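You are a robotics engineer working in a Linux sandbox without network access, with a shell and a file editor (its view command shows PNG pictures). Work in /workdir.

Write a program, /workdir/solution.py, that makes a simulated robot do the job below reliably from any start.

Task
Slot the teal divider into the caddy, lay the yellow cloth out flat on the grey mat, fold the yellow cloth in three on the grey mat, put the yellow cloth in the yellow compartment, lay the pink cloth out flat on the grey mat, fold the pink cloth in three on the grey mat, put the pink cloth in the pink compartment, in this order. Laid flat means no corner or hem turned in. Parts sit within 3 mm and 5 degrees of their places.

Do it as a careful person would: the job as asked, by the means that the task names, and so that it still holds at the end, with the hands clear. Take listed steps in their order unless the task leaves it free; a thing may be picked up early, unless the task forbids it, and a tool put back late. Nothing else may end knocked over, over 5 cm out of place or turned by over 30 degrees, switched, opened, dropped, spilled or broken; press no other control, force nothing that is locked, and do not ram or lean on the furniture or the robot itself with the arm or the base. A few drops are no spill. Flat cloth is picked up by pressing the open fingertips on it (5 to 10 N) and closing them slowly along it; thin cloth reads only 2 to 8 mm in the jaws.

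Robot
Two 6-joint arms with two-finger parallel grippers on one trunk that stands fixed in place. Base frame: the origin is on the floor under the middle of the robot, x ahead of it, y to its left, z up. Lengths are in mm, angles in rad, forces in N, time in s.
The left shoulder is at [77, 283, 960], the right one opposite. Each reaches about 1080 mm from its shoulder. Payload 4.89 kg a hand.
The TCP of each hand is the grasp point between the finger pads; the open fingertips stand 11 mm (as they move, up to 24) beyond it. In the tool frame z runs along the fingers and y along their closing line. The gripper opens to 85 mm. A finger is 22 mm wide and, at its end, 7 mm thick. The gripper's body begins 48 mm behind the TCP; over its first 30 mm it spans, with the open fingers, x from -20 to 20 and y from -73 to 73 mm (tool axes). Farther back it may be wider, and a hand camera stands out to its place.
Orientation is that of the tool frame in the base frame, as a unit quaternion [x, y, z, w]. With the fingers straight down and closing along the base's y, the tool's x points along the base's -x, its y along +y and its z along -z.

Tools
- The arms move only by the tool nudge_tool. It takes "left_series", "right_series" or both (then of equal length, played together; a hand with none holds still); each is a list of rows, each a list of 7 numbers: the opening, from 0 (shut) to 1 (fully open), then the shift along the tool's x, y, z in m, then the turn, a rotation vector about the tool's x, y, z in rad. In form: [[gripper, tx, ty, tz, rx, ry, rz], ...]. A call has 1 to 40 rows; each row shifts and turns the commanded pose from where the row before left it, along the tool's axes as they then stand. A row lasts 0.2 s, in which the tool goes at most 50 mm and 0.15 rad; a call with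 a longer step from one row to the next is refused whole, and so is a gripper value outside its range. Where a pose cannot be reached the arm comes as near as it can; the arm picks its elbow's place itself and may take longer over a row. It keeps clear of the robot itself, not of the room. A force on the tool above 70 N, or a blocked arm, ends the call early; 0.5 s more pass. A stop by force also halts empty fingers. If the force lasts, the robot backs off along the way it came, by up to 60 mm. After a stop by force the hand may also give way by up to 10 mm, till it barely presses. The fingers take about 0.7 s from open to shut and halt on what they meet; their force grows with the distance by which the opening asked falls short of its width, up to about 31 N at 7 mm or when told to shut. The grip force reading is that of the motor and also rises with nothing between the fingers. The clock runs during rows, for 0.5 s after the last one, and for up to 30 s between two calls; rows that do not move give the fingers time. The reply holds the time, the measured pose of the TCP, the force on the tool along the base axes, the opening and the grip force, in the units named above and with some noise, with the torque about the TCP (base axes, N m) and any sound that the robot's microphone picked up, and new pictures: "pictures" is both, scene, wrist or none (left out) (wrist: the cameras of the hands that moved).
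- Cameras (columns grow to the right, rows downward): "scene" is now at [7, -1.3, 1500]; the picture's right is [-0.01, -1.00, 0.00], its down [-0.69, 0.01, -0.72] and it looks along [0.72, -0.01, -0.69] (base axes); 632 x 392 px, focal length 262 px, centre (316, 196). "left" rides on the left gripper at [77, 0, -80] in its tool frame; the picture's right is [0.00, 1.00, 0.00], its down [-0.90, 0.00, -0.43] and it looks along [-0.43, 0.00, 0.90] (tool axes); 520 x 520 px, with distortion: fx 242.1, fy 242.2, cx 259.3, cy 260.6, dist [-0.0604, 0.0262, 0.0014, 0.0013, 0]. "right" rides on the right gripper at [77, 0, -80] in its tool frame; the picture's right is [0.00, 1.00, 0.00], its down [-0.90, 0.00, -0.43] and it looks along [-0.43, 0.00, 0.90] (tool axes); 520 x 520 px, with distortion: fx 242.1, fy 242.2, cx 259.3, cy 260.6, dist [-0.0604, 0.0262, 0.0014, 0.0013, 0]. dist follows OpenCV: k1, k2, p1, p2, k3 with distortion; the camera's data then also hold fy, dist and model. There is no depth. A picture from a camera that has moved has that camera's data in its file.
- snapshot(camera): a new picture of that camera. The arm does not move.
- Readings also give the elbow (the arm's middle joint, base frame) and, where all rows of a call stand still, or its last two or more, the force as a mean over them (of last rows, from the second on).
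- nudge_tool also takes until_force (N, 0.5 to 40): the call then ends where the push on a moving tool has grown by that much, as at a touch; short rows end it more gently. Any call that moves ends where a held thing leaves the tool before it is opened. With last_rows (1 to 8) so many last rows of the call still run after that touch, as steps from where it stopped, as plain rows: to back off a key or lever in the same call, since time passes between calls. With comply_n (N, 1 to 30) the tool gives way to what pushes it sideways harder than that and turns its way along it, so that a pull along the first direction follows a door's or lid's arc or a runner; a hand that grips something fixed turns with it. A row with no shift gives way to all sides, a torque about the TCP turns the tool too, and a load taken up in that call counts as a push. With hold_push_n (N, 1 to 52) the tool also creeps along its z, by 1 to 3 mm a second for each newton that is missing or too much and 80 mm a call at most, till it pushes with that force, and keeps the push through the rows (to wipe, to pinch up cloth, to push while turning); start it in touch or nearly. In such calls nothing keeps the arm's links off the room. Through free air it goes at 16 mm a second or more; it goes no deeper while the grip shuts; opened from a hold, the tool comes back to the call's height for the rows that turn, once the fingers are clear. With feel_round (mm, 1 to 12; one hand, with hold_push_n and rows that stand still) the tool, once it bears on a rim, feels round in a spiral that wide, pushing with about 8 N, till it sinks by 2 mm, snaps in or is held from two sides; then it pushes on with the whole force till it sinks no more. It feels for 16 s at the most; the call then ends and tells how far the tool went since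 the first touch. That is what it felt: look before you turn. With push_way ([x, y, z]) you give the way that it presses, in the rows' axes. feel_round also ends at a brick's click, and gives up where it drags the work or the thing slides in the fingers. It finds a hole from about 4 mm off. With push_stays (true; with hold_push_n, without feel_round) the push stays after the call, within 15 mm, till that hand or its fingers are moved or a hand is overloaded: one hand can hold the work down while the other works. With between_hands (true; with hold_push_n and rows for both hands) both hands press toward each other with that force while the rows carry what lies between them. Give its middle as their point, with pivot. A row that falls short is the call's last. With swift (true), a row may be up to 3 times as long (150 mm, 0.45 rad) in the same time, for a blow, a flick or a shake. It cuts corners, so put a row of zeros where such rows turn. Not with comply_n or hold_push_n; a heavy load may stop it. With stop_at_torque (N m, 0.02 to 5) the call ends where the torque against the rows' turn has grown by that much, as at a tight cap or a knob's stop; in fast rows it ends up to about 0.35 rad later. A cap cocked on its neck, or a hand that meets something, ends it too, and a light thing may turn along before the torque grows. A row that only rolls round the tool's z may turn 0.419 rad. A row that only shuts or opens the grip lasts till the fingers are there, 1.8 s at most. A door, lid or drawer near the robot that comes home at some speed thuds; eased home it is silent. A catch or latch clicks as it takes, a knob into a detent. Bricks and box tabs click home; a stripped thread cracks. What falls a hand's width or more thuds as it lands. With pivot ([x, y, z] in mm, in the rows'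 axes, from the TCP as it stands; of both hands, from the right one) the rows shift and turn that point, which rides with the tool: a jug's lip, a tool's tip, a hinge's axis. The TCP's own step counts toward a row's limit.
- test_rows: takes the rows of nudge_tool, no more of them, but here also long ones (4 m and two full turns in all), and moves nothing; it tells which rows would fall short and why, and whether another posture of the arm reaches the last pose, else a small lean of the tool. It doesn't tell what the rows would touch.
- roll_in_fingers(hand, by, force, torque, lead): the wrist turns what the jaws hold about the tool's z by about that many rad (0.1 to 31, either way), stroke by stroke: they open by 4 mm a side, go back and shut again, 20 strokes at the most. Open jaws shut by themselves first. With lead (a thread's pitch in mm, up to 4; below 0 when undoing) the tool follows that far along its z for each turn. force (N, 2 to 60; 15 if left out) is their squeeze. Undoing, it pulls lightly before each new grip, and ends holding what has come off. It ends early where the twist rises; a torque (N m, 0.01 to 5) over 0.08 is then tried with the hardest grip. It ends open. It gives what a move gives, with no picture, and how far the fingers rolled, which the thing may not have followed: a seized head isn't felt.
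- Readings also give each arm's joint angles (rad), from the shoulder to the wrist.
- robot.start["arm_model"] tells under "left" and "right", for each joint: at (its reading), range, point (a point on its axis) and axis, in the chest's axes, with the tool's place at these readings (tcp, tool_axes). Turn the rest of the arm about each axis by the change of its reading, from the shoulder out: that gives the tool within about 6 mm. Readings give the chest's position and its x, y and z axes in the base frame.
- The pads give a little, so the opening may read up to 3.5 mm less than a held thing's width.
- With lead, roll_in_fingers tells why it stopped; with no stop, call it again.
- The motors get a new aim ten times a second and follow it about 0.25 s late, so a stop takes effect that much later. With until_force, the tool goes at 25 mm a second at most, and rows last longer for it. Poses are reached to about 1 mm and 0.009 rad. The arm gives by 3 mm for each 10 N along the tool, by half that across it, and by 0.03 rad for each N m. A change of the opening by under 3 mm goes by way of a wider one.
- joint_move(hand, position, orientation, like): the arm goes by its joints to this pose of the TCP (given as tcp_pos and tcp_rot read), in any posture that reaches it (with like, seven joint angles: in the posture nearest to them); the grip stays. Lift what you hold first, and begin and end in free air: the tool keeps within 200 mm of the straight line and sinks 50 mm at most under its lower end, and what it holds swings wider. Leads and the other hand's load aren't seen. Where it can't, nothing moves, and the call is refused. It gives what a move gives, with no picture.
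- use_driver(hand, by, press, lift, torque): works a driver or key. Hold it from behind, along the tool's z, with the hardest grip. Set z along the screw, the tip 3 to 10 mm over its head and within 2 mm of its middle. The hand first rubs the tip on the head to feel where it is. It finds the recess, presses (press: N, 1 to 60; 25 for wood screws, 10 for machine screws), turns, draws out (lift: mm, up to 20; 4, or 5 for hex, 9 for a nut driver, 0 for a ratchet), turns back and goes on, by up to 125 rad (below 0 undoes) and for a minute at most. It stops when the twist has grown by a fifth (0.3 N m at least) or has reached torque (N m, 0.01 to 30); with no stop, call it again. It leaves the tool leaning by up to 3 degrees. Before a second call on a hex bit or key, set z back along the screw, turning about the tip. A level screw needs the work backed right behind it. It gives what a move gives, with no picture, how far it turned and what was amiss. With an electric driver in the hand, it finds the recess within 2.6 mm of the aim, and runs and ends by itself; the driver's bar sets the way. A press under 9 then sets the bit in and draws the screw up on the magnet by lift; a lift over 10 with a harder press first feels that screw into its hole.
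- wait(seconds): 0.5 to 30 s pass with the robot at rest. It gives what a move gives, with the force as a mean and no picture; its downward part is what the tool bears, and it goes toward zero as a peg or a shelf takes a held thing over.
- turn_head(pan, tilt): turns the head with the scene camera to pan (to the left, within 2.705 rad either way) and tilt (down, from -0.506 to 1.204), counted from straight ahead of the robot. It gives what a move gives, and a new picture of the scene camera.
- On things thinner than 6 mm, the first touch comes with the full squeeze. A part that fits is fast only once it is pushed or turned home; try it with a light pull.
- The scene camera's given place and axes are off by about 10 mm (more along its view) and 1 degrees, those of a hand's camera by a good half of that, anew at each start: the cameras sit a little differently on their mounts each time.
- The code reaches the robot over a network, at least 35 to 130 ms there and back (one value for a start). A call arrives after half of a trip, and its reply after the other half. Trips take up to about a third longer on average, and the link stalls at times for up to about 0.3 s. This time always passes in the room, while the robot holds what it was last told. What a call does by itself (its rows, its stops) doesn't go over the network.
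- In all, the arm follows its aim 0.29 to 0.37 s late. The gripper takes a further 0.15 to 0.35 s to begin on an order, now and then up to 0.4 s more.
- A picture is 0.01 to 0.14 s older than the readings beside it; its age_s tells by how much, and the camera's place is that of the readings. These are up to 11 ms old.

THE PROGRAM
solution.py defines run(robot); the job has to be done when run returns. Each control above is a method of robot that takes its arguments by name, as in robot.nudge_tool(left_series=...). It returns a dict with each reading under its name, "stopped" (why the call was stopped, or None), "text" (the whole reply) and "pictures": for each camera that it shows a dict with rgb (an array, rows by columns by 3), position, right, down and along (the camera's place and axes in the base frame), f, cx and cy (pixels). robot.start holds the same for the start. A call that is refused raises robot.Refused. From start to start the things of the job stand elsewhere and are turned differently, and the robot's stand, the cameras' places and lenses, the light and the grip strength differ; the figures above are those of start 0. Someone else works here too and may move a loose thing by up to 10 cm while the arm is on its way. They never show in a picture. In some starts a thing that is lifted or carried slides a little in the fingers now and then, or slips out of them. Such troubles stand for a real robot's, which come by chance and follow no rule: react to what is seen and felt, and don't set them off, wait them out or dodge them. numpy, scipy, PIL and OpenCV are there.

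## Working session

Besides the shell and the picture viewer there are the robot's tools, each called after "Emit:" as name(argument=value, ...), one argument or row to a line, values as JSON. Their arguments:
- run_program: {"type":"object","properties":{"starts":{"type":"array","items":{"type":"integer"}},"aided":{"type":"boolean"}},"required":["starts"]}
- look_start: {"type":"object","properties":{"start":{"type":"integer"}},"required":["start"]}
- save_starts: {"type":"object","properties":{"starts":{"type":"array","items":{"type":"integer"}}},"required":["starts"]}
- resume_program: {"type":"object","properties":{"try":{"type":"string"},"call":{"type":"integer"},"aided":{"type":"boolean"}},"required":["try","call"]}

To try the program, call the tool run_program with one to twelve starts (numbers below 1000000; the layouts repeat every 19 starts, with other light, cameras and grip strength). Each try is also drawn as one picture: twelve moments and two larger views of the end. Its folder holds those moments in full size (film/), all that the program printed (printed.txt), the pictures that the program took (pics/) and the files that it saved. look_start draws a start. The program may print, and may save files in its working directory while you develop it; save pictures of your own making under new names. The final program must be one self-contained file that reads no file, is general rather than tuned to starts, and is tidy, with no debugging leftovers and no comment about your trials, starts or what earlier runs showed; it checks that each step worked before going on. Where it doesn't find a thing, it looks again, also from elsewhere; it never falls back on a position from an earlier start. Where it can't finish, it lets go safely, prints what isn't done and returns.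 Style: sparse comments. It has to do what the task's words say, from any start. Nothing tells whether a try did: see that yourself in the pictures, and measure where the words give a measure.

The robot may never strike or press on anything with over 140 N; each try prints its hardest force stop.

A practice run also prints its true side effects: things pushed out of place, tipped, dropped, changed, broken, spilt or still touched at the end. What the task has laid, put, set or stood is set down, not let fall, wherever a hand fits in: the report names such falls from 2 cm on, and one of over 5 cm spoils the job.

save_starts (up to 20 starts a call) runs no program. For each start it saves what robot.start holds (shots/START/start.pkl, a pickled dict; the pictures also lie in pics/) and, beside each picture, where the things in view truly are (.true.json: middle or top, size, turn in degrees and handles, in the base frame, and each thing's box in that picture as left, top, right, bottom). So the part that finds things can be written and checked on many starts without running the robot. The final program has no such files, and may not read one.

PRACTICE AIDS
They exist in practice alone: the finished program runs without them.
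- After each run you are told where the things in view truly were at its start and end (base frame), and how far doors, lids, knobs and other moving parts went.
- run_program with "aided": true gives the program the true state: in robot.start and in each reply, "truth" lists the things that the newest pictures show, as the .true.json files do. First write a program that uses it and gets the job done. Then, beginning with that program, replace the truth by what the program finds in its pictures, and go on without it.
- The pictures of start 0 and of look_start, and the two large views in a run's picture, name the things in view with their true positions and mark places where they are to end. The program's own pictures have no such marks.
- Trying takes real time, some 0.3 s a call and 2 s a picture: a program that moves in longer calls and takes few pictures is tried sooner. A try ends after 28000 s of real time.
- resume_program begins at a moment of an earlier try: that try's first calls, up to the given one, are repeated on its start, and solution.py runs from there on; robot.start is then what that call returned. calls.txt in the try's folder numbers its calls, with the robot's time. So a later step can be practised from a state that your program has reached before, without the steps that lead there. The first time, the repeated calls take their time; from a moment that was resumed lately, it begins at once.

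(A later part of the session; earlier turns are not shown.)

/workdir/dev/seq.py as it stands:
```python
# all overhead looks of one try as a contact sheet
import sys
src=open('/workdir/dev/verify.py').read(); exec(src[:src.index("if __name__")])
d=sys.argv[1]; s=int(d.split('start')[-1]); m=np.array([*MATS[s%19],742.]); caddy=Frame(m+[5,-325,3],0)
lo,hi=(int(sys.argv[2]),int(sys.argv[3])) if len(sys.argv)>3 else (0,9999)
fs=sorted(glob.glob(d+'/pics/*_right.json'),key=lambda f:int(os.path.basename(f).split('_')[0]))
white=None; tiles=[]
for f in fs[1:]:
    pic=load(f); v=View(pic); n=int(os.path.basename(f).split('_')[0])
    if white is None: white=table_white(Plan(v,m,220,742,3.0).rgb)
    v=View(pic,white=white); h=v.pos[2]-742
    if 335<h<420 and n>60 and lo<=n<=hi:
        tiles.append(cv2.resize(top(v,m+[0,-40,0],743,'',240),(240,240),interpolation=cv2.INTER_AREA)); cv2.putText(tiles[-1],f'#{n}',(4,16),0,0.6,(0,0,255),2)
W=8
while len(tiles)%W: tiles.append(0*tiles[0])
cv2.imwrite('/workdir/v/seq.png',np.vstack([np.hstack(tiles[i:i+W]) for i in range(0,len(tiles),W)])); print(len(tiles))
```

Emit:
run_program(
  starts=[390821,411302,899340,856043,673875,872298,98515,181522,761690,139503,360612,602696],
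)

```text
start 390821: the program ran to its end; ended at 532 s after 270 calls; force stops 0; side effects: none; picture: runs/049_start390821/film.png
truly, at the start (base frame, mm): caddy divider middle [891.0, 35.0, 768.0], turned -101.0 degrees; yellow cloth middle [673.0, 321.0, 756.0]; grey mat top [660.0, 25.0, 742.0], turned -90.0 degrees; yellow compartment top [665.0, -235.0, 745.0], turned -90.0 degrees; pink cloth middle [848.0, 313.0, 757.0]; pink compartment top [665.0, -365.0, 745.0], turned -90.0 degrees; cloth caddy middle [665.0, -300.0, 760.0], turned -90.0 degrees; wash tub middle [762.0, 319.0, 757.0], turned -94.0 degrees; tin middle [615.0, 520.0, 749.0], turned -78.0 degrees; ring cutter middle [715.0, 520.0, 750.0], turned -90.0 degrees; pink box right front ear middle [589.0, 618.0, 741.0], turned to -0.0 degrees (shut 90.0, open 0.0); pink box right side middle [691.0, 618.0, 741.0], turned to 0.0 degrees (shut 90.0, open 0.0); divider rest middle [891.0, 35.0, 749.0], turned -101.0 degrees; pink box right back ear middle [793.0, 618.0, 741.0], turned to 0.0 degrees (shut 90.0, open 0.0)
truly, at the end (base frame, mm): caddy divider middle [668.0, -301.0, 767.0], turned 0.0 degrees; yellow cloth middle [677.0, -232.0, 753.0]; grey mat top [660.0, 25.0, 742.0], turned -90.0 degrees; yellow compartment top [669.0, -236.0, 745.0], turned -90.0 degrees; pink cloth middle [675.0, -366.0, 751.0]; pink compartment top [669.0, -366.0, 745.0], turned -90.0 degrees; tin middle [615.0, 520.0, 749.0], turned -78.0 degrees; pink box right front ear middle [589.0, 618.0, 741.0], turned to -0.0 degrees (shut 90.0, open 0.0); cloth caddy middle [669.0, -301.0, 760.0], turned -90.0 degrees; ring cutter middle [715.0, 520.0, 750.0], turned -90.0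 degrees; folded teal t-shirt middle [596.0, -706.0, 770.0], turned -89.0 degrees; pink box right side middle [691.0, 618.0, 741.0], turned to 0.0 degrees (shut 90.0, open 0.0); folded teal t-shirt middle [593.0, -715.0, 750.0], turned -91.0 degrees; pink box inner wall middle [533.0, 730.0, 741.0], turned to -0.0 degrees (shut 90.0, open 0.0); pink box wall top middle [561.0, 730.0, 741.0], turned to -0.0 degrees (shut 90.0, open 0.0); wash tub middle [762.0, 319.0, 757.0], turned -94.0 degrees
truly, parts that move: pink box right front ear turns from 90 (shut) to 0 (open) degrees: -0 at the start, -0 to -0 on the way, -0 at the end; pink box right side turns from 90 (shut) to 0 (open) degrees: 0 at the start, 0 to 0 on the way, 0 at the end; pink box right back ear turns from 90 (shut) to 0 (open) degrees: 0 at the start, 0 to 0 on the way, 0 at the end; pink box inner wall turns from 90 (shut) to 0 (open) degrees: -0 at the start, -0 to -0 on the way, -0 at the end; pink box wall top turns from 90 (shut) to 0 (open) degrees: -0 at the start, -0 to -0 on the way, -0 at the end; pink box front wall turns from 90 (shut) to 0 (open) degrees: -0 at the start, -0 to -0 on the way, -0 at the end; pink box right lid wing turns from 90 (shut) to 0 (open) degrees: 0 at the start, 0 to 0 on the way, 0 at the end; pink box back wall turns from 90 (shut) to 0 (open) degrees: -0 at the start, -0 to -0 on the way, -0 at the end

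start 411302: the program ran to its end; ended at 541 s after 279 calls; force stops 0; side effects: none; picture: runs/049_start411302/film.png
truly, at the start (base frame, mm): caddy divider middle [967.0, -86.0, 768.0], turned -112.0 degrees; yellow cloth middle [661.0, 268.0, 756.0]; grey mat top [710.0, -25.0, 742.0], turned -90.0 degrees; yellow compartment top [715.0, -285.0, 745.0], turned -90.0 degrees; pink cloth middle [835.0, 283.0, 757.0]; pink compartment top [715.0, -415.0, 745.0], turned -90.0 degrees; wash tub middle [750.0, 277.0, 757.0], turned -86.0 degrees; tin middle [665.0, 470.0, 749.0], turned -78.0 degrees; ring cutter middle [765.0, 470.0, 750.0], turned -90.0 degrees; cloth caddy middle [715.0, -350.0, 760.0], turned -90.0 degrees; pink box right front ear middle [639.0, 568.0, 741.0], turned to -0.0 degrees (shut 90.0, open 0.0); pink box right side middle [741.0, 568.0, 741.0], turned to 0.0 degrees (shut 90.0, open 0.0); pink box right back ear middle [843.0, 568.0, 741.0], turned to 0.0 degrees (shut 90.0, open 0.0); pink box wall top middle [611.0, 680.0, 741.0], turned to -0.0 degrees (shut 90.0, open 0.0); pink box inner wall middle [583.0, 680.0, 741.0], turned to -0.0 degrees (shut 90.0, open 0.0); pink box front wall middle [640.0, 680.0, 741.0], turned to -0.0 degrees (shut 90.0, open 0.0)
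truly, at the end (base frame, mm): caddy divider middle [719.0, -350.0, 767.0], turned 0.0 degrees; yellow cloth middle [728.0, -286.0, 752.0]; grey mat top [710.0, -25.0, 742.0], turned -90.0 degrees; yellow compartment top [719.0, -285.0, 745.0], turned -90.0 degrees; pink cloth middle [721.0, -410.0, 752.0]; pink compartment top [719.0, -415.0, 745.0], turned -90.0 degrees; tin middle [665.0, 470.0, 749.0], turned -78.0 degrees; pink box right front ear middle [639.0, 568.0, 741.0], turned to -0.0 degrees (shut 90.0, open 0.0); cloth caddy middle [719.0, -350.0, 760.0], turned -90.0 degrees; pink box inner wall middle [583.0, 680.0, 741.0], turned to -0.0 degrees (shut 90.0, open 0.0); pink box wall top middle [611.0, 680.0, 741.0], turned to -0.0 degrees (shut 90.0, open 0.0); ring cutter middle [765.0, 470.0, 750.0], turned -90.0 degrees; pink box front wall middle [640.0, 680.0, 741.0], turned to -0.0 degrees (shut 90.0, open 0.0); pink box right side middle [741.0, 568.0, 741.0], turned to 0.0 degrees (shut 90.0, open 0.0); wash tub middle [750.0, 277.0, 757.0], turned -86.0 degrees
truly, parts that move: pink box right front ear turns from 90 (shut) to 0 (open) degrees: -0 at the start, -0 to -0 on the way, -0 at the end; pink box right side turns from 90 (shut) to 0 (open) degrees: 0 at the start, 0 to 0 on the way, 0 at the end; pink box right back ear turns from 90 (shut) to 0 (open) degrees: 0 at the start, 0 to 0 on the way, 0 at the end; pink box wall top turns from 90 (shut) to 0 (open) degrees: -0 at the start, -0 to -0 on the way, -0 at the end; pink box inner wall turns from 90 (shut) to 0 (open) degrees: -0 at the start, -0 to -0 on the way, -0 at the end; pink box front wall turns from 90 (shut) to 0 (open) degrees: -0 at the start, -0 to -0 on the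 way, -0 at the end; pink box right lid wing turns from 90 (shut) to 0 (open) degrees: 0 at the start, 0 to 0 on the way, 0 at the end; pink box back wall turns from 90 (shut) to 0 (open) degrees: -0 at the start, -0 to -0 on the way, -0 at the end

start 899340: the program ran to its end; ended at 457 s after 231 calls; force stops 0; side effects: none; picture: runs/049_start899340/film.png
truly, at the start (base frame, mm): caddy divider middle [880.0, -11.0, 768.0], turned -95.0 degrees; yellow cloth middle [648.0, 277.0, 756.0]; grey mat top [660.0, -25.0, 742.0], turned -90.0 degrees; yellow compartment top [665.0, -285.0, 745.0], turned -90.0 degrees; pink cloth middle [818.0, 314.0, 757.0]; pink compartment top [665.0, -415.0, 745.0], turned -90.0 degrees; tin middle [615.0, 470.0, 749.0], turned -78.0 degrees; wash tub middle [734.0, 298.0, 757.0], turned -79.0 degrees; ring cutter middle [715.0, 470.0, 750.0], turned -90.0 degrees; cloth caddy middle [665.0, -350.0, 760.0], turned -90.0 degrees; pink box right front ear middle [589.0, 568.0, 741.0], turned to -0.0 degrees (shut 90.0, open 0.0); pink box right side middle [691.0, 568.0, 741.0], turned to 0.0 degrees (shut 90.0, open 0.0); pink box right back ear middle [793.0, 568.0, 741.0], turned to 0.0 degrees (shut 90.0, open 0.0); divider rest middle [880.0, -11.0, 749.0], turned -95.0 degrees; pink box front wall middle [590.0, 680.0, 741.0], turned to -0.0 degrees (shut 90.0, open 0.0); pink box wall top middle [561.0, 680.0, 741.0], turned to -0.0 degrees (shut 90.0, open 0.0)
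truly, at the end (base frame, mm): caddy divider middle [668.0, -351.0, 767.0], turned 0.0 degrees; yellow cloth middle [668.0, -287.0, 751.0]; grey mat top [660.0, -25.0, 742.0], turned -90.0 degrees; yellow compartment top [668.0, -286.0, 745.0], turned -90.0 degrees; pink cloth middle [667.0, -417.0, 749.0]; pink compartment top [668.0, -416.0, 745.0], turned -90.0 degrees; tin middle [615.0, 470.0, 749.0], turned -78.0 degrees; pink box right front ear middle [589.0, 568.0, 741.0], turned to -0.0 degrees (shut 90.0, open 0.0); cloth caddy middle [668.0, -351.0, 760.0], turned -90.0 degrees; ring cutter middle [715.0, 470.0, 750.0], turned -90.0 degrees; pink box inner wall middle [533.0, 680.0, 741.0], turned to -0.0 degrees (shut 90.0, open 0.0); pink box right side middle [691.0, 568.0, 741.0], turned to 0.0 degrees (shut 90.0, open 0.0); pink box wall top middle [561.0, 680.0, 741.0], turned to -0.0 degrees (shut 90.0, open 0.0); pink box front wall middle [590.0, 680.0, 741.0], turned to -0.0 degrees (shut 90.0, open 0.0); wash tub middle [734.0, 297.0, 757.0], turned -79.0 degrees; folded teal t-shirt middle [596.0, -756.0, 770.0], turned -89.0 degrees
truly, parts that move: pink box right front ear turns from 90 (shut) to 0 (open) degrees: -0 at the start, -0 to -0 on the way, -0 at the end; pink box right side turns from 90 (shut) to 0 (open) degrees: 0 at the start, 0 to 0 on the way, 0 at the end; pink box right back ear turns from 90 (shut) to 0 (open) degrees: 0 at the start, 0 to 0 on the way, 0 at the end; pink box front wall turns from 90 (shut) to 0 (open) degrees: -0 at the start, -0 to -0 on the way, -0 at the end; pink box wall top turns from 90 (shut) to 0 (open) degrees: -0 at the start, -0 to -0 on the way, -0 at the end; pink box inner wall turns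 from 90 (shut) to 0 (open) degrees: -0 at the start, -0 to -0 on the way, -0 at the end; pink box right lid wing turns from 90 (shut) to 0 (open) degrees: 0 at the start, 0 to 0 on the way, 0 at the end; pink box back wall turns from 90 (shut) to 0 (open) degrees: -0 at the start, -0 to -0 on the way, -0 at the end

start 856043: the program ran to its end; ended at 718 s after 358 calls; force stops 0; side effects: none; picture: runs/049_start856043/film.png
truly, at the start (base frame, mm): caddy divider middle [1010.0, -75.0, 768.0], turned -112.0 degrees; yellow cloth middle [702.0, 311.0, 756.0]; grey mat top [760.0, 25.0, 742.0], turned -90.0 degrees; yellow compartment top [765.0, -235.0, 745.0], turned -90.0 degrees; pink cloth middle [876.0, 313.0, 757.0]; pink compartment top [765.0, -365.0, 745.0], turned -90.0 degrees; wash tub middle [791.0, 314.0, 757.0], turned -90.0 degrees; cloth caddy middle [765.0, -300.0, 760.0], turned -90.0 degrees; tin middle [715.0, 520.0, 749.0], turned -78.0 degrees; ring cutter middle [815.0, 520.0, 750.0], turned -90.0 degrees
truly, at the end (base frame, mm): caddy divider middle [768.0, -302.0, 767.0], turned 0.0 degrees; yellow cloth middle [770.0, -245.0, 750.0]; grey mat top [760.0, 25.0, 742.0], turned -90.0 degrees; yellow compartment top [770.0, -237.0, 745.0], turned -90.0 degrees; pink cloth middle [770.0, -367.0, 750.0]; pink compartment top [769.0, -367.0, 745.0], turned -90.0 degrees; tin middle [715.0, 520.0, 749.0], turned -78.0 degrees; pink box right front ear middle [689.0, 618.0, 741.0], turned to -0.0 degrees (shut 90.0, open 0.0); cloth caddy middle [769.0, -302.0, 760.0], turned -90.0 degrees; folded teal t-shirt middle [696.0, -706.0, 770.0], turned -89.0 degrees
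truly, parts that move: pink box right front ear turns from 90 (shut) to 0 (open) degrees: -0 at the start, -0 to -0 on the way, -0 at the end; pink box inner wall turns from 90 (shut) to 0 (open) degrees: -0 at the start, -0 to -0 on the way, -0 at the end; pink box right side turns from 90 (shut) to 0 (open) degrees: 0 at the start, 0 to 0 on the way, 0 at the end; pink box right back ear turns from 90 (shut) to 0 (open) degrees: 0 at the start, 0 to 0 on the way, 0 at the end; pink box right lid wing turns from 90 (shut) to 0 (open) degrees: 0 at the start, 0 to 0 on the way, 0 at the end; pink box front wall turns from 90 (shut) to 0 (open) degrees: -0 at the start, -0 to -0 on the way, -0 at the end; pink box wall top turns from 90 (shut) to 0 (open) degrees: -0 at the start, -0 to -0 on the way, -0 at the end; pink box back wall turns from 90 (shut) to 0 (open) degrees: -0 at the start, -0 to -0 on the way, -0 at the end

start 673875: the program ran to its end; ended at 554 s after 293 calls; force stops 0; side effects: none; picture: runs/049_start673875/film.png
truly, at the start (base frame, mm): caddy divider middle [1006.0, -160.0, 768.0], turned -91.0 degrees; yellow cloth middle [709.0, 200.0, 756.0]; grey mat top [760.0, -125.0, 742.0], turned -90.0 degrees; yellow compartment top [765.0, -385.0, 745.0], turned -90.0 degrees; pink cloth middle [883.0, 183.0, 757.0]; pink compartment top [765.0, -515.0, 745.0], turned -90.0 degrees; tin middle [715.0, 370.0, 749.0], turned -78.0 degrees; wash tub middle [798.0, 193.0, 757.0], turned -96.0 degrees; pink box right front ear middle [689.0, 468.0, 741.0], turned to -0.0 degrees (shut 90.0, open 0.0); ring cutter middle [815.0, 370.0, 750.0], turned -90.0 degrees
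truly, at the end (base frame, mm): caddy divider middle [769.0, -451.0, 767.0], turned -1.0 degrees; yellow cloth middle [771.0, -387.0, 750.0]; grey mat top [760.0, -125.0, 742.0], turned -90.0 degrees; yellow compartment top [771.0, -387.0, 745.0], turned -91.0 degrees; pink cloth middle [770.0, -522.0, 750.0]; pink compartment top [769.0, -517.0, 745.0], turned -91.0 degrees; pink box inner wall middle [633.0, 580.0, 741.0], turned to -0.0 degrees (shut 90.0, open 0.0); pink box right front ear middle [689.0, 468.0, 741.0], turned to -0.0 degrees (shut 90.0, open 0.0); pink box wall top middle [661.0, 580.0, 741.0], turned to -0.0 degrees (shut 90.0, open 0.0); tin middle [715.0, 370.0, 749.0], turned -78.0 degrees; pink box front wall middle [690.0, 580.0, 741.0], turned to -0.0 degrees (shut 90.0, open 0.0); cloth caddy middle [770.0, -452.0, 760.0], turned -91.0 degrees; pink box right side middle [791.0, 468.0, 741.0], turned to 0.0 degrees (shut 90.0, open 0.0)
truly, parts that move: pink box right front ear turns from 90 (shut) to 0 (open) degrees: -0 at the start, -0 to -0 on the way, -0 at the end; pink box inner wall turns from 90 (shut) to 0 (open) degrees: -0 at the start, -0 to -0 on the way, -0 at the end; pink box wall top turns from 90 (shut) to 0 (open) degrees: -0 at the start, -0 to -0 on the way, -0 at the end; pink box front wall turns from 90 (shut) to 0 (open) degrees: -0 at the start, -0 to -0 on the way, -0 at the end; pink box right side turns from 90 (shut) to 0 (open) degrees: 0 at the start, 0 to 0 on the way, 0 at the end; pink box left front ear turns from 90 (shut) to 0 (open) degrees: -0 at the start, -0 to -0 on the way, -0 at the end; pink box right back ear turns from 90 (shut) to 0 (open) degrees: 0 at the start, 0 to 0 on the way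, 0 at the end; pink box right lid wing turns from 90 (shut) to 0 (open) degrees: 0 at the start, 0 to 0 on the way, 0 at the end

start 872298: the program ran to its end; ended at 449 s after 228 calls; force stops 0; side effects: none; picture: runs/049_start872298/film.png
truly, at the start (base frame, mm): caddy divider middle [850.0, -88.0, 768.0], turned -95.0 degrees; yellow cloth middle [639.0, 259.0, 756.0]; grey mat top [610.0, -75.0, 742.0], turned -90.0 degrees; yellow compartment top [615.0, -335.0, 745.0], turned -90.0 degrees; pink cloth middle [810.0, 223.0, 757.0]; pink compartment top [615.0, -465.0, 745.0], turned -90.0 degrees; cloth caddy middle [615.0, -400.0, 760.0], turned -90.0 degrees; wash tub middle [726.0, 243.0, 757.0], turned -103.0 degrees; divider rest middle [850.0, -88.0, 749.0], turned -95.0 degrees; tin middle [565.0, 420.0, 749.0], turned -78.0 degrees; ring cutter middle [665.0, 420.0, 750.0], turned -90.0 degrees
truly, at the end (base frame, mm): caddy divider middle [618.0, -403.0, 767.0], turned -1.0 degrees; yellow cloth middle [626.0, -337.0, 751.0]; grey mat top [610.0, -75.0, 742.0], turned -90.0 degrees; yellow compartment top [619.0, -338.0, 745.0], turned -91.0 degrees; pink cloth middle [611.0, -469.0, 749.0]; pink compartment top [617.0, -468.0, 745.0], turned -91.0 degrees; tin middle [565.0, 420.0, 749.0], turned -78.0 degrees; pink box right front ear middle [539.0, 518.0, 741.0], turned to -0.0 degrees (shut 90.0, open 0.0); cloth caddy middle [618.0, -403.0, 760.0], turned -91.0 degrees; ring cutter middle [665.0, 420.0, 750.0], turned -90.0 degrees; pink box right side middle [641.0, 518.0, 741.0], turned to 0.0 degrees (shut 90.0, open 0.0); pink box inner wall middle [483.0, 630.0, 741.0], turned to -0.0 degrees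 (shut 90.0, open 0.0); pink box wall top middle [511.0, 630.0, 741.0], turned to -0.0 degrees (shut 90.0, open 0.0); pink box front wall middle [540.0, 630.0, 741.0], turned to -0.0 degrees (shut 90.0, open 0.0); pink box middle [641.0, 630.0, 741.0], turned -90.0 degrees; pink box right back ear middle [743.0, 518.0, 741.0], turned to 0.0 degrees (shut 90.0, open 0.0)
truly, parts that move: pink box right front ear turns from 90 (shut) to 0 (open) degrees: -0 at the start, -0 to -0 on the way, -0 at the end; pink box right side turns from 90 (shut) to 0 (open) degrees: 0 at the start, 0 to 0 on the way, 0 at the end; pink box inner wall turns from 90 (shut) to 0 (open) degrees: -0 at the start, -0 to -0 on the way, -0 at the end; pink box wall top turns from 90 (shut) to 0 (open) degrees: -0 at the start, -0 to -0 on the way, -0 at the end; pink box front wall turns from 90 (shut) to 0 (open) degrees: -0 at the start, -0 to -0 on the way, -0 at the end; pink box right back ear turns from 90 (shut) to 0 (open) degrees: 0 at the start, 0 to 0 on the way, 0 at the end; pink box right lid wing turns from 90 (shut) to 0 (open) degrees: 0 at the start, 0 to 0 on the way, 0 at the end; pink box back wall turns from 90 (shut) to 0 (open) degrees: -0 at the start, -0 to -0 on the way, -0 at the end

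start 98515: the program ran to its end; ended at 663 s after 333 calls; force stops 0; side effects: none; picture: runs/049_start98515/film.png
truly, at the start (base frame, mm): caddy divider middle [1021.0, -112.0, 768.0], turned -69.0 degrees; yellow cloth middle [703.0, 300.0, 756.0]; grey mat top [760.0, -25.0, 742.0], turned -90.0 degrees; yellow compartment top [765.0, -285.0, 745.0], turned -90.0 degrees; pink cloth middle [877.0, 318.0, 757.0]; pink compartment top [765.0, -415.0, 745.0], turned -90.0 degrees; tin middle [715.0, 470.0, 749.0], turned -78.0 degrees; wash tub middle [792.0, 311.0, 757.0], turned -85.0 degrees; ring cutter middle [815.0, 470.0, 750.0], turned -90.0 degrees; cloth caddy middle [765.0, -350.0, 760.0], turned -90.0 degrees; pink box right front ear middle [689.0, 568.0, 741.0], turned to -0.0 degrees (shut 90.0, open 0.0); pink box right side middle [791.0, 568.0, 741.0], turned to 0.0 degrees (shut 90.0, open 0.0); pink box right back ear middle [893.0, 568.0, 741.0], turned to 0.0 degrees (shut 90.0, open 0.0); pink box front wall middle [690.0, 680.0, 741.0], turned to -0.0 degrees (shut 90.0, open 0.0); pink box wall top middle [661.0, 680.0, 741.0], turned to -0.0 degrees (shut 90.0, open 0.0)
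truly, at the end (base frame, mm): caddy divider middle [768.0, -349.0, 767.0], turned 0.0 degrees; yellow cloth middle [770.0, -283.0, 752.0]; grey mat top [760.0, -25.0, 742.0], turned -90.0 degrees; yellow compartment top [769.0, -285.0, 745.0], turned -90.0 degrees; pink cloth middle [767.0, -411.0, 750.0]; pink compartment top [769.0, -415.0, 745.0], turned -90.0 degrees; tin middle [715.0, 470.0, 749.0], turned -78.0 degrees; pink box right front ear middle [689.0, 568.0, 741.0], turned to -0.0 degrees (shut 90.0, open 0.0); pink box inner wall middle [633.0, 680.0, 741.0], turned to -0.0 degrees (shut 90.0, open 0.0); cloth caddy middle [769.0, -350.0, 760.0], turned -90.0 degrees; pink box wall top middle [661.0, 680.0, 741.0], turned to -0.0 degrees (shut 90.0, open 0.0); pink box front wall middle [690.0, 680.0, 741.0], turned to -0.0 degrees (shut 90.0, open 0.0)
truly, parts that move: pink box right front ear turns from 90 (shut) to 0 (open) degrees: -0 at the start, -0 to -0 on the way, -0 at the end; pink box right side turns from 90 (shut) to 0 (open) degrees: 0 at the start, 0 to 0 on the way, 0 at the end; pink box right back ear turns from 90 (shut) to 0 (open) degrees: 0 at the start, 0 to 0 on the way, 0 at the end; pink box front wall turns from 90 (shut) to 0 (open) degrees: -0 at the start, -0 to -0 on the way, -0 at the end; pink box wall top turns from 90 (shut) to 0 (open) degrees: -0 at the start, -0 to -0 on the way, -0 at the end; pink box inner wall turns from 90 (shut) to 0 (open) degrees: -0 at the start, -0 to -0 on the way, -0 at the end; pink box right lid wing turns from 90 (shut) to 0 (open) degrees: 0 at the start, 0 to 0 on the way, 0 at the end; pink box back wall turns from 90 (shut) to 0 (open) degrees: -0 at the start, -0 to -0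 on the way, -0 at the end

start 181522: the program ran to its end; ended at 476 s after 241 calls; force stops 0; side effects: none; picture: runs/049_start181522/film.png
truly, at the start (base frame, mm): caddy divider middle [924.0, -5.0, 768.0], turned -90.0 degrees; yellow cloth middle [599.0, 382.0, 756.0]; grey mat top [660.0, 75.0, 742.0], turned -90.0 degrees; yellow compartment top [665.0, -185.0, 745.0], turned -90.0 degrees; pink cloth middle [774.0, 379.0, 757.0]; pink compartment top [665.0, -315.0, 745.0], turned -90.0 degrees; wash tub middle [688.0, 382.0, 757.0], turned -92.0 degrees; tin middle [615.0, 570.0, 749.0], turned -78.0 degrees; ring cutter middle [715.0, 570.0, 750.0], turned -90.0 degrees; folded teal t-shirt middle [596.0, -656.0, 770.0], turned -89.0 degrees; pink box right front ear middle [589.0, 668.0, 741.0], turned to -0.0 degrees (shut 90.0, open 0.0); folded teal t-shirt middle [593.0, -665.0, 750.0], turned -91.0 degrees; pink box right side middle [691.0, 668.0, 741.0], turned to 0.0 degrees (shut 90.0, open 0.0); pink box right back ear middle [793.0, 668.0, 741.0], turned to 0.0 degrees (shut 90.0, open 0.0)
truly, at the end (base frame, mm): caddy divider middle [669.0, -250.0, 767.0], turned 0.0 degrees; yellow cloth middle [668.0, -185.0, 751.0]; grey mat top [660.0, 75.0, 742.0], turned -90.0 degrees; yellow compartment top [670.0, -185.0, 745.0], turned -90.0 degrees; pink cloth middle [670.0, -319.0, 752.0]; pink compartment top [669.0, -315.0, 745.0], turned -90.0 degrees; tin middle [615.0, 570.0, 749.0], turned -78.0 degrees; wash tub middle [688.0, 382.0, 757.0], turned -92.0 degrees; folded teal t-shirt middle [596.0, -656.0, 770.0], turned -89.0 degrees; folded teal t-shirt middle [593.0, -665.0, 750.0], turned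 -91.0 degrees; pink box right front ear middle [589.0, 668.0, 741.0], turned to -0.0 degrees (shut 90.0, open 0.0); ring cutter middle [715.0, 570.0, 750.0], turned -90.0 degrees; cloth caddy middle [670.0, -250.0, 760.0], turned -90.0 degrees; pink box right side middle [691.0, 668.0, 741.0], turned to 0.0 degrees (shut 90.0, open 0.0)
truly, parts that move: pink box right front ear turns from 90 (shut) to 0 (open) degrees: -0 at the start, -0 to -0 on the way, -0 at the end; pink box right side turns from 90 (shut) to 0 (open) degrees: 0 at the start, 0 to 0 on the way, 0 at the end; pink box right back ear turns from 90 (shut) to 0 (open) degrees: 0 at the start, 0 to 0 on the way, 0 at the end; pink box right lid wing turns from 90 (shut) to 0 (open) degrees: 0 at the start, 0 to 0 on the way, 0 at the end; pink box front wall turns from 90 (shut) to 0 (open) degrees: -0 at the start, -0 to -0 on the way, -0 at the end; pink box wall top turns from 90 (shut) to 0 (open) degrees: -0 at the start, -0 to -0 on the way, -0 at the end; pink box inner wall turns from 90 (shut) to 0 (open) degrees: -0 at the start, -0 to -0 on the way, -0 at the end; pink box back wall turns from 90 (shut) to 0 (open) degrees: -0 at the start, -0 to -0 on the way, -0 at the end

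start 761690: the program ran to its end; ended at 416 s after 220 calls; force stops 0; side effects: none; picture: runs/049_start761690/film.png
truly, at the start (base frame, mm): caddy divider middle [883.0, -155.0, 768.0], turned -99.0 degrees; yellow cloth middle [690.0, 202.0, 756.0]; grey mat top [660.0, -75.0, 742.0], turned -90.0 degrees; yellow compartment top [665.0, -335.0, 745.0], turned -90.0 degrees; pink cloth middle [864.0, 209.0, 757.0]; pink compartment top [665.0, -465.0, 745.0], turned -90.0 degrees; cloth caddy middle [665.0, -400.0, 760.0], turned -90.0 degrees; tin middle [615.0, 420.0, 749.0], turned -78.0 degrees; wash tub middle [779.0, 207.0, 757.0], turned -88.0 degrees; ring cutter middle [715.0, 420.0, 750.0], turned -90.0 degrees; divider rest middle [883.0, -155.0, 749.0], turned -99.0 degrees; pink box right front ear middle [589.0, 518.0, 741.0], turned to -0.0 degrees (shut 90.0, open 0.0); pink box right side middle [691.0, 518.0, 741.0], turned to 0.0 degrees (shut 90.0, open 0.0)
truly, at the end (base frame, mm): caddy divider middle [671.0, -401.0, 767.0], turned 0.0 degrees; yellow cloth middle [670.0, -333.0, 752.0]; grey mat top [660.0, -75.0, 742.0], turned -90.0 degrees; yellow compartment top [670.0, -336.0, 745.0], turned -90.0 degrees; pink cloth middle [670.0, -471.0, 750.0]; pink compartment top [670.0, -466.0, 745.0], turned -90.0 degrees; tin middle [615.0, 420.0, 749.0], turned -78.0 degrees; pink box right front ear middle [589.0, 518.0, 741.0], turned to -0.0 degrees (shut 90.0, open 0.0); cloth caddy middle [670.0, -401.0, 760.0], turned -90.0 degrees; pink box inner wall middle [533.0, 630.0, 741.0], turned to -0.0 degrees (shut 90.0, open 0.0); pink box wall top middle [561.0, 630.0, 741.0], turned to -0.0 degrees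 (shut 90.0, open 0.0); pink box front wall middle [590.0, 630.0, 741.0], turned to -0.0 degrees (shut 90.0, open 0.0); ring cutter middle [715.0, 420.0, 750.0], turned -90.0 degrees; pink box right side middle [691.0, 518.0, 741.0], turned to 0.0 degrees (shut 90.0, open 0.0); pink box middle [691.0, 630.0, 741.0], turned -90.0 degrees; pink box left front ear middle [589.0, 741.0, 741.0], turned to -0.0 degrees (shut 90.0, open 0.0)
truly, parts that move: pink box right front ear turns from 90 (shut) to 0 (open) degrees: -0 at the start, -0 to -0 on the way, -0 at the end; pink box right side turns from 90 (shut) to 0 (open) degrees: 0 at the start, 0 to 0 on the way, 0 at the end; pink box inner wall turns from 90 (shut) to 0 (open) degrees: -0 at the start, -0 to -0 on the way, -0 at the end; pink box wall top turns from 90 (shut) to 0 (open) degrees: -0 at the start, -0 to -0 on the way, -0 at the end; pink box front wall turns from 90 (shut) to 0 (open) degrees: -0 at the start, -0 to -0 on the way, -0 at the end; pink box left front ear turns from 90 (shut) to 0 (open) degrees: -0 at the start, -0 to -0 on the way, -0 at the end; pink box right back ear turns from 90 (shut) to 0 (open) degrees: 0 at the start, 0 to 0 on the way, 0 at the end; pink box right lid wing turns from 90 (shut) to 0 (open) degrees: 0 at the start, 0 to 0 on the way, 0 at the end

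start 139503: the program ran to its end; ended at 661 s after 318 calls; force stops 0; side effects: none; picture: runs/049_start139503/film.png
truly, at the start (base frame, mm): caddy divider middle [898.0, -115.0, 768.0], turned -71.0 degrees; yellow cloth middle [608.0, 331.0, 756.0]; grey mat top [660.0, 25.0, 742.0], turned -90.0 degrees; yellow compartment top [665.0, -235.0, 745.0], turned -90.0 degrees; pink cloth middle [781.0, 349.0, 757.0]; pink compartment top [665.0, -365.0, 745.0], turned -90.0 degrees; folded teal t-shirt middle [596.0, -706.0, 770.0], turned -89.0 degrees; folded teal t-shirt middle [593.0, -715.0, 750.0], turned -91.0 degrees; wash tub middle [696.0, 342.0, 757.0], turned -85.0 degrees; tin middle [615.0, 520.0, 749.0], turned -78.0 degrees; ring cutter middle [715.0, 520.0, 750.0], turned -90.0 degrees; pink box right front ear middle [589.0, 618.0, 741.0], turned to -0.0 degrees (shut 90.0, open 0.0); pink box right side middle [691.0, 618.0, 741.0], turned to 0.0 degrees (shut 90.0, open 0.0)
truly, at the end (base frame, mm): caddy divider middle [668.0, -298.0, 767.0], turned 0.0 degrees; yellow cloth middle [663.0, -233.0, 751.0]; grey mat top [660.0, 25.0, 742.0], turned -90.0 degrees; yellow compartment top [669.0, -233.0, 745.0], turned -90.0 degrees; pink cloth middle [668.0, -353.0, 751.0]; pink compartment top [668.0, -363.0, 745.0], turned -90.0 degrees; tin middle [615.0, 520.0, 749.0], turned -78.0 degrees; pink box right front ear middle [589.0, 618.0, 741.0], turned to -0.0 degrees (shut 90.0, open 0.0); cloth caddy middle [668.0, -298.0, 760.0], turned -90.0 degrees; wash tub middle [696.0, 340.0, 757.0], turned -85.0 degrees; ring cutter middle [715.0, 520.0, 750.0], turned -90.0 degrees; folded teal t-shirt middle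 [596.0, -706.0, 770.0], turned -89.0 degrees; pink box right side middle [691.0, 618.0, 741.0], turned to 0.0 degrees (shut 90.0, open 0.0); folded teal t-shirt middle [593.0, -715.0, 750.0], turned -91.0 degrees; pink box inner wall middle [533.0, 730.0, 741.0], turned to -0.0 degrees (shut 90.0, open 0.0); pink box wall top middle [561.0, 730.0, 741.0], turned to -0.0 degrees (shut 90.0, open 0.0)
truly, parts that move: pink box right front ear turns from 90 (shut) to 0 (open) degrees: -0 at the start, -0 to -0 on the way, -0 at the end; pink box right side turns from 90 (shut) to 0 (open) degrees: 0 at the start, 0 to 0 on the way, 0 at the end; pink box inner wall turns from 90 (shut) to 0 (open) degrees: -0 at the start, -0 to -0 on the way, -0 at the end; pink box wall top turns from 90 (shut) to 0 (open) degrees: -0 at the start, -0 to -0 on the way, -0 at the end; pink box front wall turns from 90 (shut) to 0 (open) degrees: -0 at the start, -0 to -0 on the way, -0 at the end; pink box right back ear turns from 90 (shut) to 0 (open) degrees: 0 at the start, 0 to 0 on the way, 0 at the end; pink box right lid wing turns from 90 (shut) to 0 (open) degrees: 0 at the start, 0 to 0 on the way, 0 at the end; pink box back wall turns from 90 (shut) to 0 (open) degrees: -0 at the start, -0 to -0 on the way, -0 at the end

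start 360612: the program ran to its end; ended at 561 s after 288 calls; force stops 0; side effects: none; picture: runs/049_start360612/film.png
truly, at the start (base frame, mm): caddy divider middle [878.0, 23.0, 768.0], turned -84.0 degrees; yellow cloth middle [614.0, 315.0, 756.0]; grey mat top [660.0, 25.0, 742.0], turned -90.0 degrees; yellow compartment top [665.0, -235.0, 745.0], turned -90.0 degrees; pink cloth middle [789.0, 315.0, 757.0]; pink compartment top [665.0, -365.0, 745.0], turned -90.0 degrees; cloth caddy middle [665.0, -300.0, 760.0], turned -90.0 degrees; wash tub middle [703.0, 317.0, 757.0], turned -91.0 degrees; tin middle [615.0, 520.0, 749.0], turned -78.0 degrees; ring cutter middle [715.0, 520.0, 750.0], turned -90.0 degrees; pink box right front ear middle [589.0, 618.0, 741.0], turned to -0.0 degrees (shut 90.0, open 0.0); divider rest middle [878.0, 23.0, 749.0], turned -84.0 degrees; pink box right side middle [691.0, 618.0, 741.0], turned to 0.0 degrees (shut 90.0, open 0.0)
truly, at the end (base frame, mm): caddy divider middle [665.0, -300.0, 767.0], turned 0.0 degrees; yellow cloth middle [668.0, -234.0, 753.0]; grey mat top [660.0, 25.0, 742.0], turned -90.0 degrees; yellow compartment top [666.0, -234.0, 745.0], turned -90.0 degrees; pink cloth middle [669.0, -366.0, 750.0]; pink compartment top [666.0, -364.0, 745.0], turned -90.0 degrees; tin middle [615.0, 520.0, 749.0], turned -78.0 degrees; pink box right front ear middle [589.0, 618.0, 741.0], turned to -0.0 degrees (shut 90.0, open 0.0); cloth caddy middle [666.0, -299.0, 760.0], turned -90.0 degrees; ring cutter middle [715.0, 520.0, 750.0], turned -90.0 degrees; wash tub middle [704.0, 317.0, 757.0], turned -91.0 degrees; folded teal t-shirt middle [596.0, -706.0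, 770.0], turned -89.0 degrees; pink box right side middle [691.0, 618.0, 741.0], turned to 0.0 degrees (shut 90.0, open 0.0); folded teal t-shirt middle [593.0, -715.0, 750.0], turned -91.0 degrees; pink box inner wall middle [533.0, 730.0, 741.0], turned to -0.0 degrees (shut 90.0, open 0.0); pink box wall top middle [561.0, 730.0, 741.0], turned to -0.0 degrees (shut 90.0, open 0.0)
truly, parts that move: pink box right front ear turns from 90 (shut) to 0 (open) degrees: -0 at the start, -0 to -0 on the way, -0 at the end; pink box right side turns from 90 (shut) to 0 (open) degrees: 0 at the start, 0 to 0 on the way, 0 at the end; pink box inner wall turns from 90 (shut) to 0 (open) degrees: -0 at the start, -0 to -0 on the way, -0 at the end; pink box wall top turns from 90 (shut) to 0 (open) degrees: -0 at the start, -0 to -0 on the way, -0 at the end; pink box front wall turns from 90 (shut) to 0 (open) degrees: -0 at the start, -0 to -0 on the way, -0 at the end; pink box right back ear turns from 90 (shut) to 0 (open) degrees: 0 at the start, 0 to 0 on the way, 0 at the end; pink box right lid wing turns from 90 (shut) to 0 (open) degrees: 0 at the start, 0 to 0 on the way, 0 at the end; pink box back wall turns from 90 (shut) to 0 (open) degrees: -0 at the start, -0 to -0 on the way, -0 at the end

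start 602696: the program ran to its end; ended at 1156 s after 586 calls; force stops 0; side effects: none; picture: runs/049_start602696/film.png
truly, at the start (base frame, mm): caddy divider middle [843.0, -91.0, 768.0], turned -87.0 degrees; yellow cloth middle [616.0, 233.0, 756.0]; grey mat top [610.0, -75.0, 742.0], turned -90.0 degrees; yellow compartment top [615.0, -335.0, 745.0], turned -90.0 degrees; pink cloth middle [788.0, 262.0, 757.0]; pink compartment top [615.0, -465.0, 745.0], turned -90.0 degrees; cloth caddy middle [615.0, -400.0, 760.0], turned -90.0 degrees; wash tub middle [704.0, 250.0, 757.0], turned -81.0 degrees; ring cutter middle [665.0, 420.0, 750.0], turned -90.0 degrees; tin middle [565.0, 420.0, 749.0], turned -78.0 degrees; divider rest middle [843.0, -91.0, 749.0], turned -87.0 degrees; pink box right side middle [641.0, 518.0, 741.0], turned to 0.0 degrees (shut 90.0, open 0.0); pink box right front ear middle [539.0, 518.0, 741.0], turned to -0.0 degrees (shut 90.0, open 0.0)
truly, at the end (base frame, mm): caddy divider middle [620.0, -400.0, 767.0], turned 0.0 degrees; yellow cloth middle [630.0, -65.0, 744.0]; grey mat top [610.0, -75.0, 742.0], turned -90.0 degrees; yellow compartment top [620.0, -336.0, 745.0], turned -90.0 degrees; pink cloth middle [786.0, 261.0, 757.0]; pink compartment top [620.0, -466.0, 745.0], turned -90.0 degrees; tin middle [565.0, 420.0, 749.0], turned -78.0 degrees; pink box right front ear middle [539.0, 518.0, 741.0], turned to -0.0 degrees (shut 90.0, open 0.0); cloth caddy middle [620.0, -401.0, 760.0], turned -90.0 degrees; ring cutter middle [665.0, 420.0, 750.0], turned -90.0 degrees; pink box right side middle [641.0, 518.0, 741.0], turned to 0.0 degrees (shut 90.0, open 0.0); pink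 box inner wall middle [483.0, 630.0, 741.0], turned to -0.0 degrees (shut 90.0, open 0.0); pink box wall top middle [511.0, 630.0, 741.0], turned to -0.0 degrees (shut 90.0, open 0.0); pink box front wall middle [540.0, 630.0, 741.0], turned to -0.0 degrees (shut 90.0, open 0.0); pink box middle [641.0, 630.0, 741.0], turned -90.0 degrees; pink box right back ear middle [743.0, 518.0, 741.0], turned to 0.0 degrees (shut 90.0, open 0.0)
truly, parts that move: pink box right side turns from 90 (shut) to 0 (open) degrees: 0 at the start, 0 to 0 on the way, 0 at the end; pink box right front ear turns from 90 (shut) to 0 (open) degrees: -0 at the start, -0 to -0 on the way, -0 at the end; pink box inner wall turns from 90 (shut) to 0 (open) degrees: -0 at the start, -0 to -0 on the way, -0 at the end; pink box wall top turns from 90 (shut) to 0 (open) degrees: -0 at the start, -0 to -0 on the way, -0 at the end; pink box front wall turns from 90 (shut) to 0 (open) degrees: -0 at the start, -0 to -0 on the way, -0 at the end; pink box right back ear turns from 90 (shut) to 0 (open) degrees: 0 at the start, 0 to 0 on the way, 0 at the end; pink box right lid wing turns from 90 (shut) to 0 (open) degrees: 0 at the start, 0 to 0 on the way, 0 at the end; pink box back wall turns from 90 (shut) to 0 (open) degrees: -0 at the start, -0 to -0 on the way, -0 at the end
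Stopped: the yellow cloth could not be laid flat. Not done: lay out, fold and store the yellow cloth; lay out, fold and store the pink cloth.
```

```bash
cd /workdir && md5sum solution.py && wc -l solution.py dev/p*.py && python3 dev/seq.py runs/049_start602696 && cat runs/049_start602696/printed.txt | tail -20 && ls runs/049_start602696 && cat dev/t_stuck.py && cat dev/off.py
```

```text
0a52ba79c337bee435d29852c3b22086  solution.py
  1634 solution.py
   415 dev/p1_042.py
   419 dev/p1_vision.py
   221 dev/p2_motion.py
   290 dev/p3_021.py
   313 dev/p3_023.py
   410 dev/p3_035.py
   426 dev/p3_divider.py
   317 dev/p4_020.py
   419 dev/p4_021.py
   448 dev/p4_023.py
   514 dev/p4_031.py
   535 dev/p4_033.py
   553 dev/p4_035.py
   570 dev/p4_042.py
   570 dev/p4_043.py
   614 dev/p4_cloth.py
  8668 total
48
Stopped: the yellow cloth could not be laid flat. Not done: lay out, fold and store the yellow cloth; lay out, fold and store the pink cloth.
calls.txt
film
film.png
pics
printed.txt
solution.py
import sys,glob,json
from PIL import Image
src=open('/workdir/dev/mock.py').read().replace("/workdir/solution.py","/tmp/devbuild.py"); exec(src[:src.index("if __name__=='__main__':\n  for k")])
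r=Mock(); arms,tab=restore(r); c=Cloth(tab,'pink'); m=tab.mat; tiles=[]
for n in (241,258,274,288,297,394,414,480):
    f=f'/workdir/runs/043_start881079/pics/{n:03d}_right.json'; d=json.load(open(f)); d['rgb']=np.array(Image.open(f[:-4]+'png').convert('RGB'))
    v=View(d,arms.mount['right'],arms.white['right']); sh=find_sheet(v,'pink',m.point(0,-60),260,m.z+1,tab.caddy)
    t,e=c.best_edge(sh,0*UP); poses,edge=c.edge_poses(t,e)
    a,b=(poses[h].tip for h in HANDS); line=Frame(at((a+b)/2,m.z),wrap(bearing(a-b)-90))
    print(n,'end',e,'yaw',round(edge.yaw),'crowded',arms.crowded(poses),[(m.local(p.tip).round(),round(p.yaw),p.lean.round()) for p in poses.values()],'lifted',[m.local(p.tip-90*e*line.u).round() for p in poses.values()])
    im=np.ascontiguousarray(np.clip(sh.plan.rgb*215,0,255).astype(np.uint8))
    px=lambda p:tuple(((p[:2]-sh.plan.origin)).round().astype(int).tolist())
    for h,p in poses.items():
        y=p.rot.apply([0,15,0]); cv2.line(im,px(p.tip-y),px(p.tip+y),(0,0,255) if h=='left' else (0,255,0),3); cv2.line(im,px(p.tip),px(p.tip-90*e*line.u),(0,0,0),1)
    tiles.append(im.transpose(1,0,2)[::-1,::-1,::-1][40:480,40:500])
cv2.imwrite('/workdir/v/stuck.png',np.vstack([np.hstack(tiles[:4]),np.hstack(tiles[4:])]))
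import sys,re,glob,json
sys.path.insert(0,'/workdir/dev')
import cam, numpy as np
np.set_printoptions(precision=2, suppress=True, linewidth=220)
exec(open('/workdir/dev/p1_vision.py').read())
exec(open('/workdir/dev/p2_motion.py').read())
def log(*a): print(*[round(float(x),2) if isinstance(x,(float,np.floating)) else x for x in a])
def calib(run):
    out={}
    import os
    if not os.path.exists(run+'/log.txt'):
        for h in HANDS:
            fs=sorted(glob.glob(run+f'/pics/*_{h}.png'))[1:5]; mat=rough_mat(View(cam.load(fs[0])))
            w=table_white(Plan(View(cam.load(fs[0])),mat.centre,220,mat.z,3.0).rgb)
            m,mat=fit_mount([View(cam.load(f),white=w) for f in fs],mat); out[h]=(m,w,mat)
        return out
    for l in open(run+'/log.txt'):
        if ' calib ' in l:
            n=[float(x) for x in re.findall(r'-?\d+\.?\d*',l)][1:]
            h='left' if 'left' in l else 'right'
            mat=Frame(n[6:9],n[9])
            if ' W ' in l: w=np.array(n[10:13])
            else:
                f=[f for f in sorted(glob.glob(run+f'/pics/*_{h}.png'))][1]
                w=table_white(Plan(View(cam.load(f)),mat.centre,220,mat.z,3.0).rgb)
            out[h]=(np.r_[np.radians(n[:3]),n[3:6]],w,mat)
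    return out
def views(run,h,after=0,c=None):
    c=c or calib(run)
    for f in sorted(glob.glob(run+f'/pics/*_{h}.png')):
        if int(f.split('/')[-1][:3])>after: yield f,View(cam.load(f),c[h][0],c[h][1])
```

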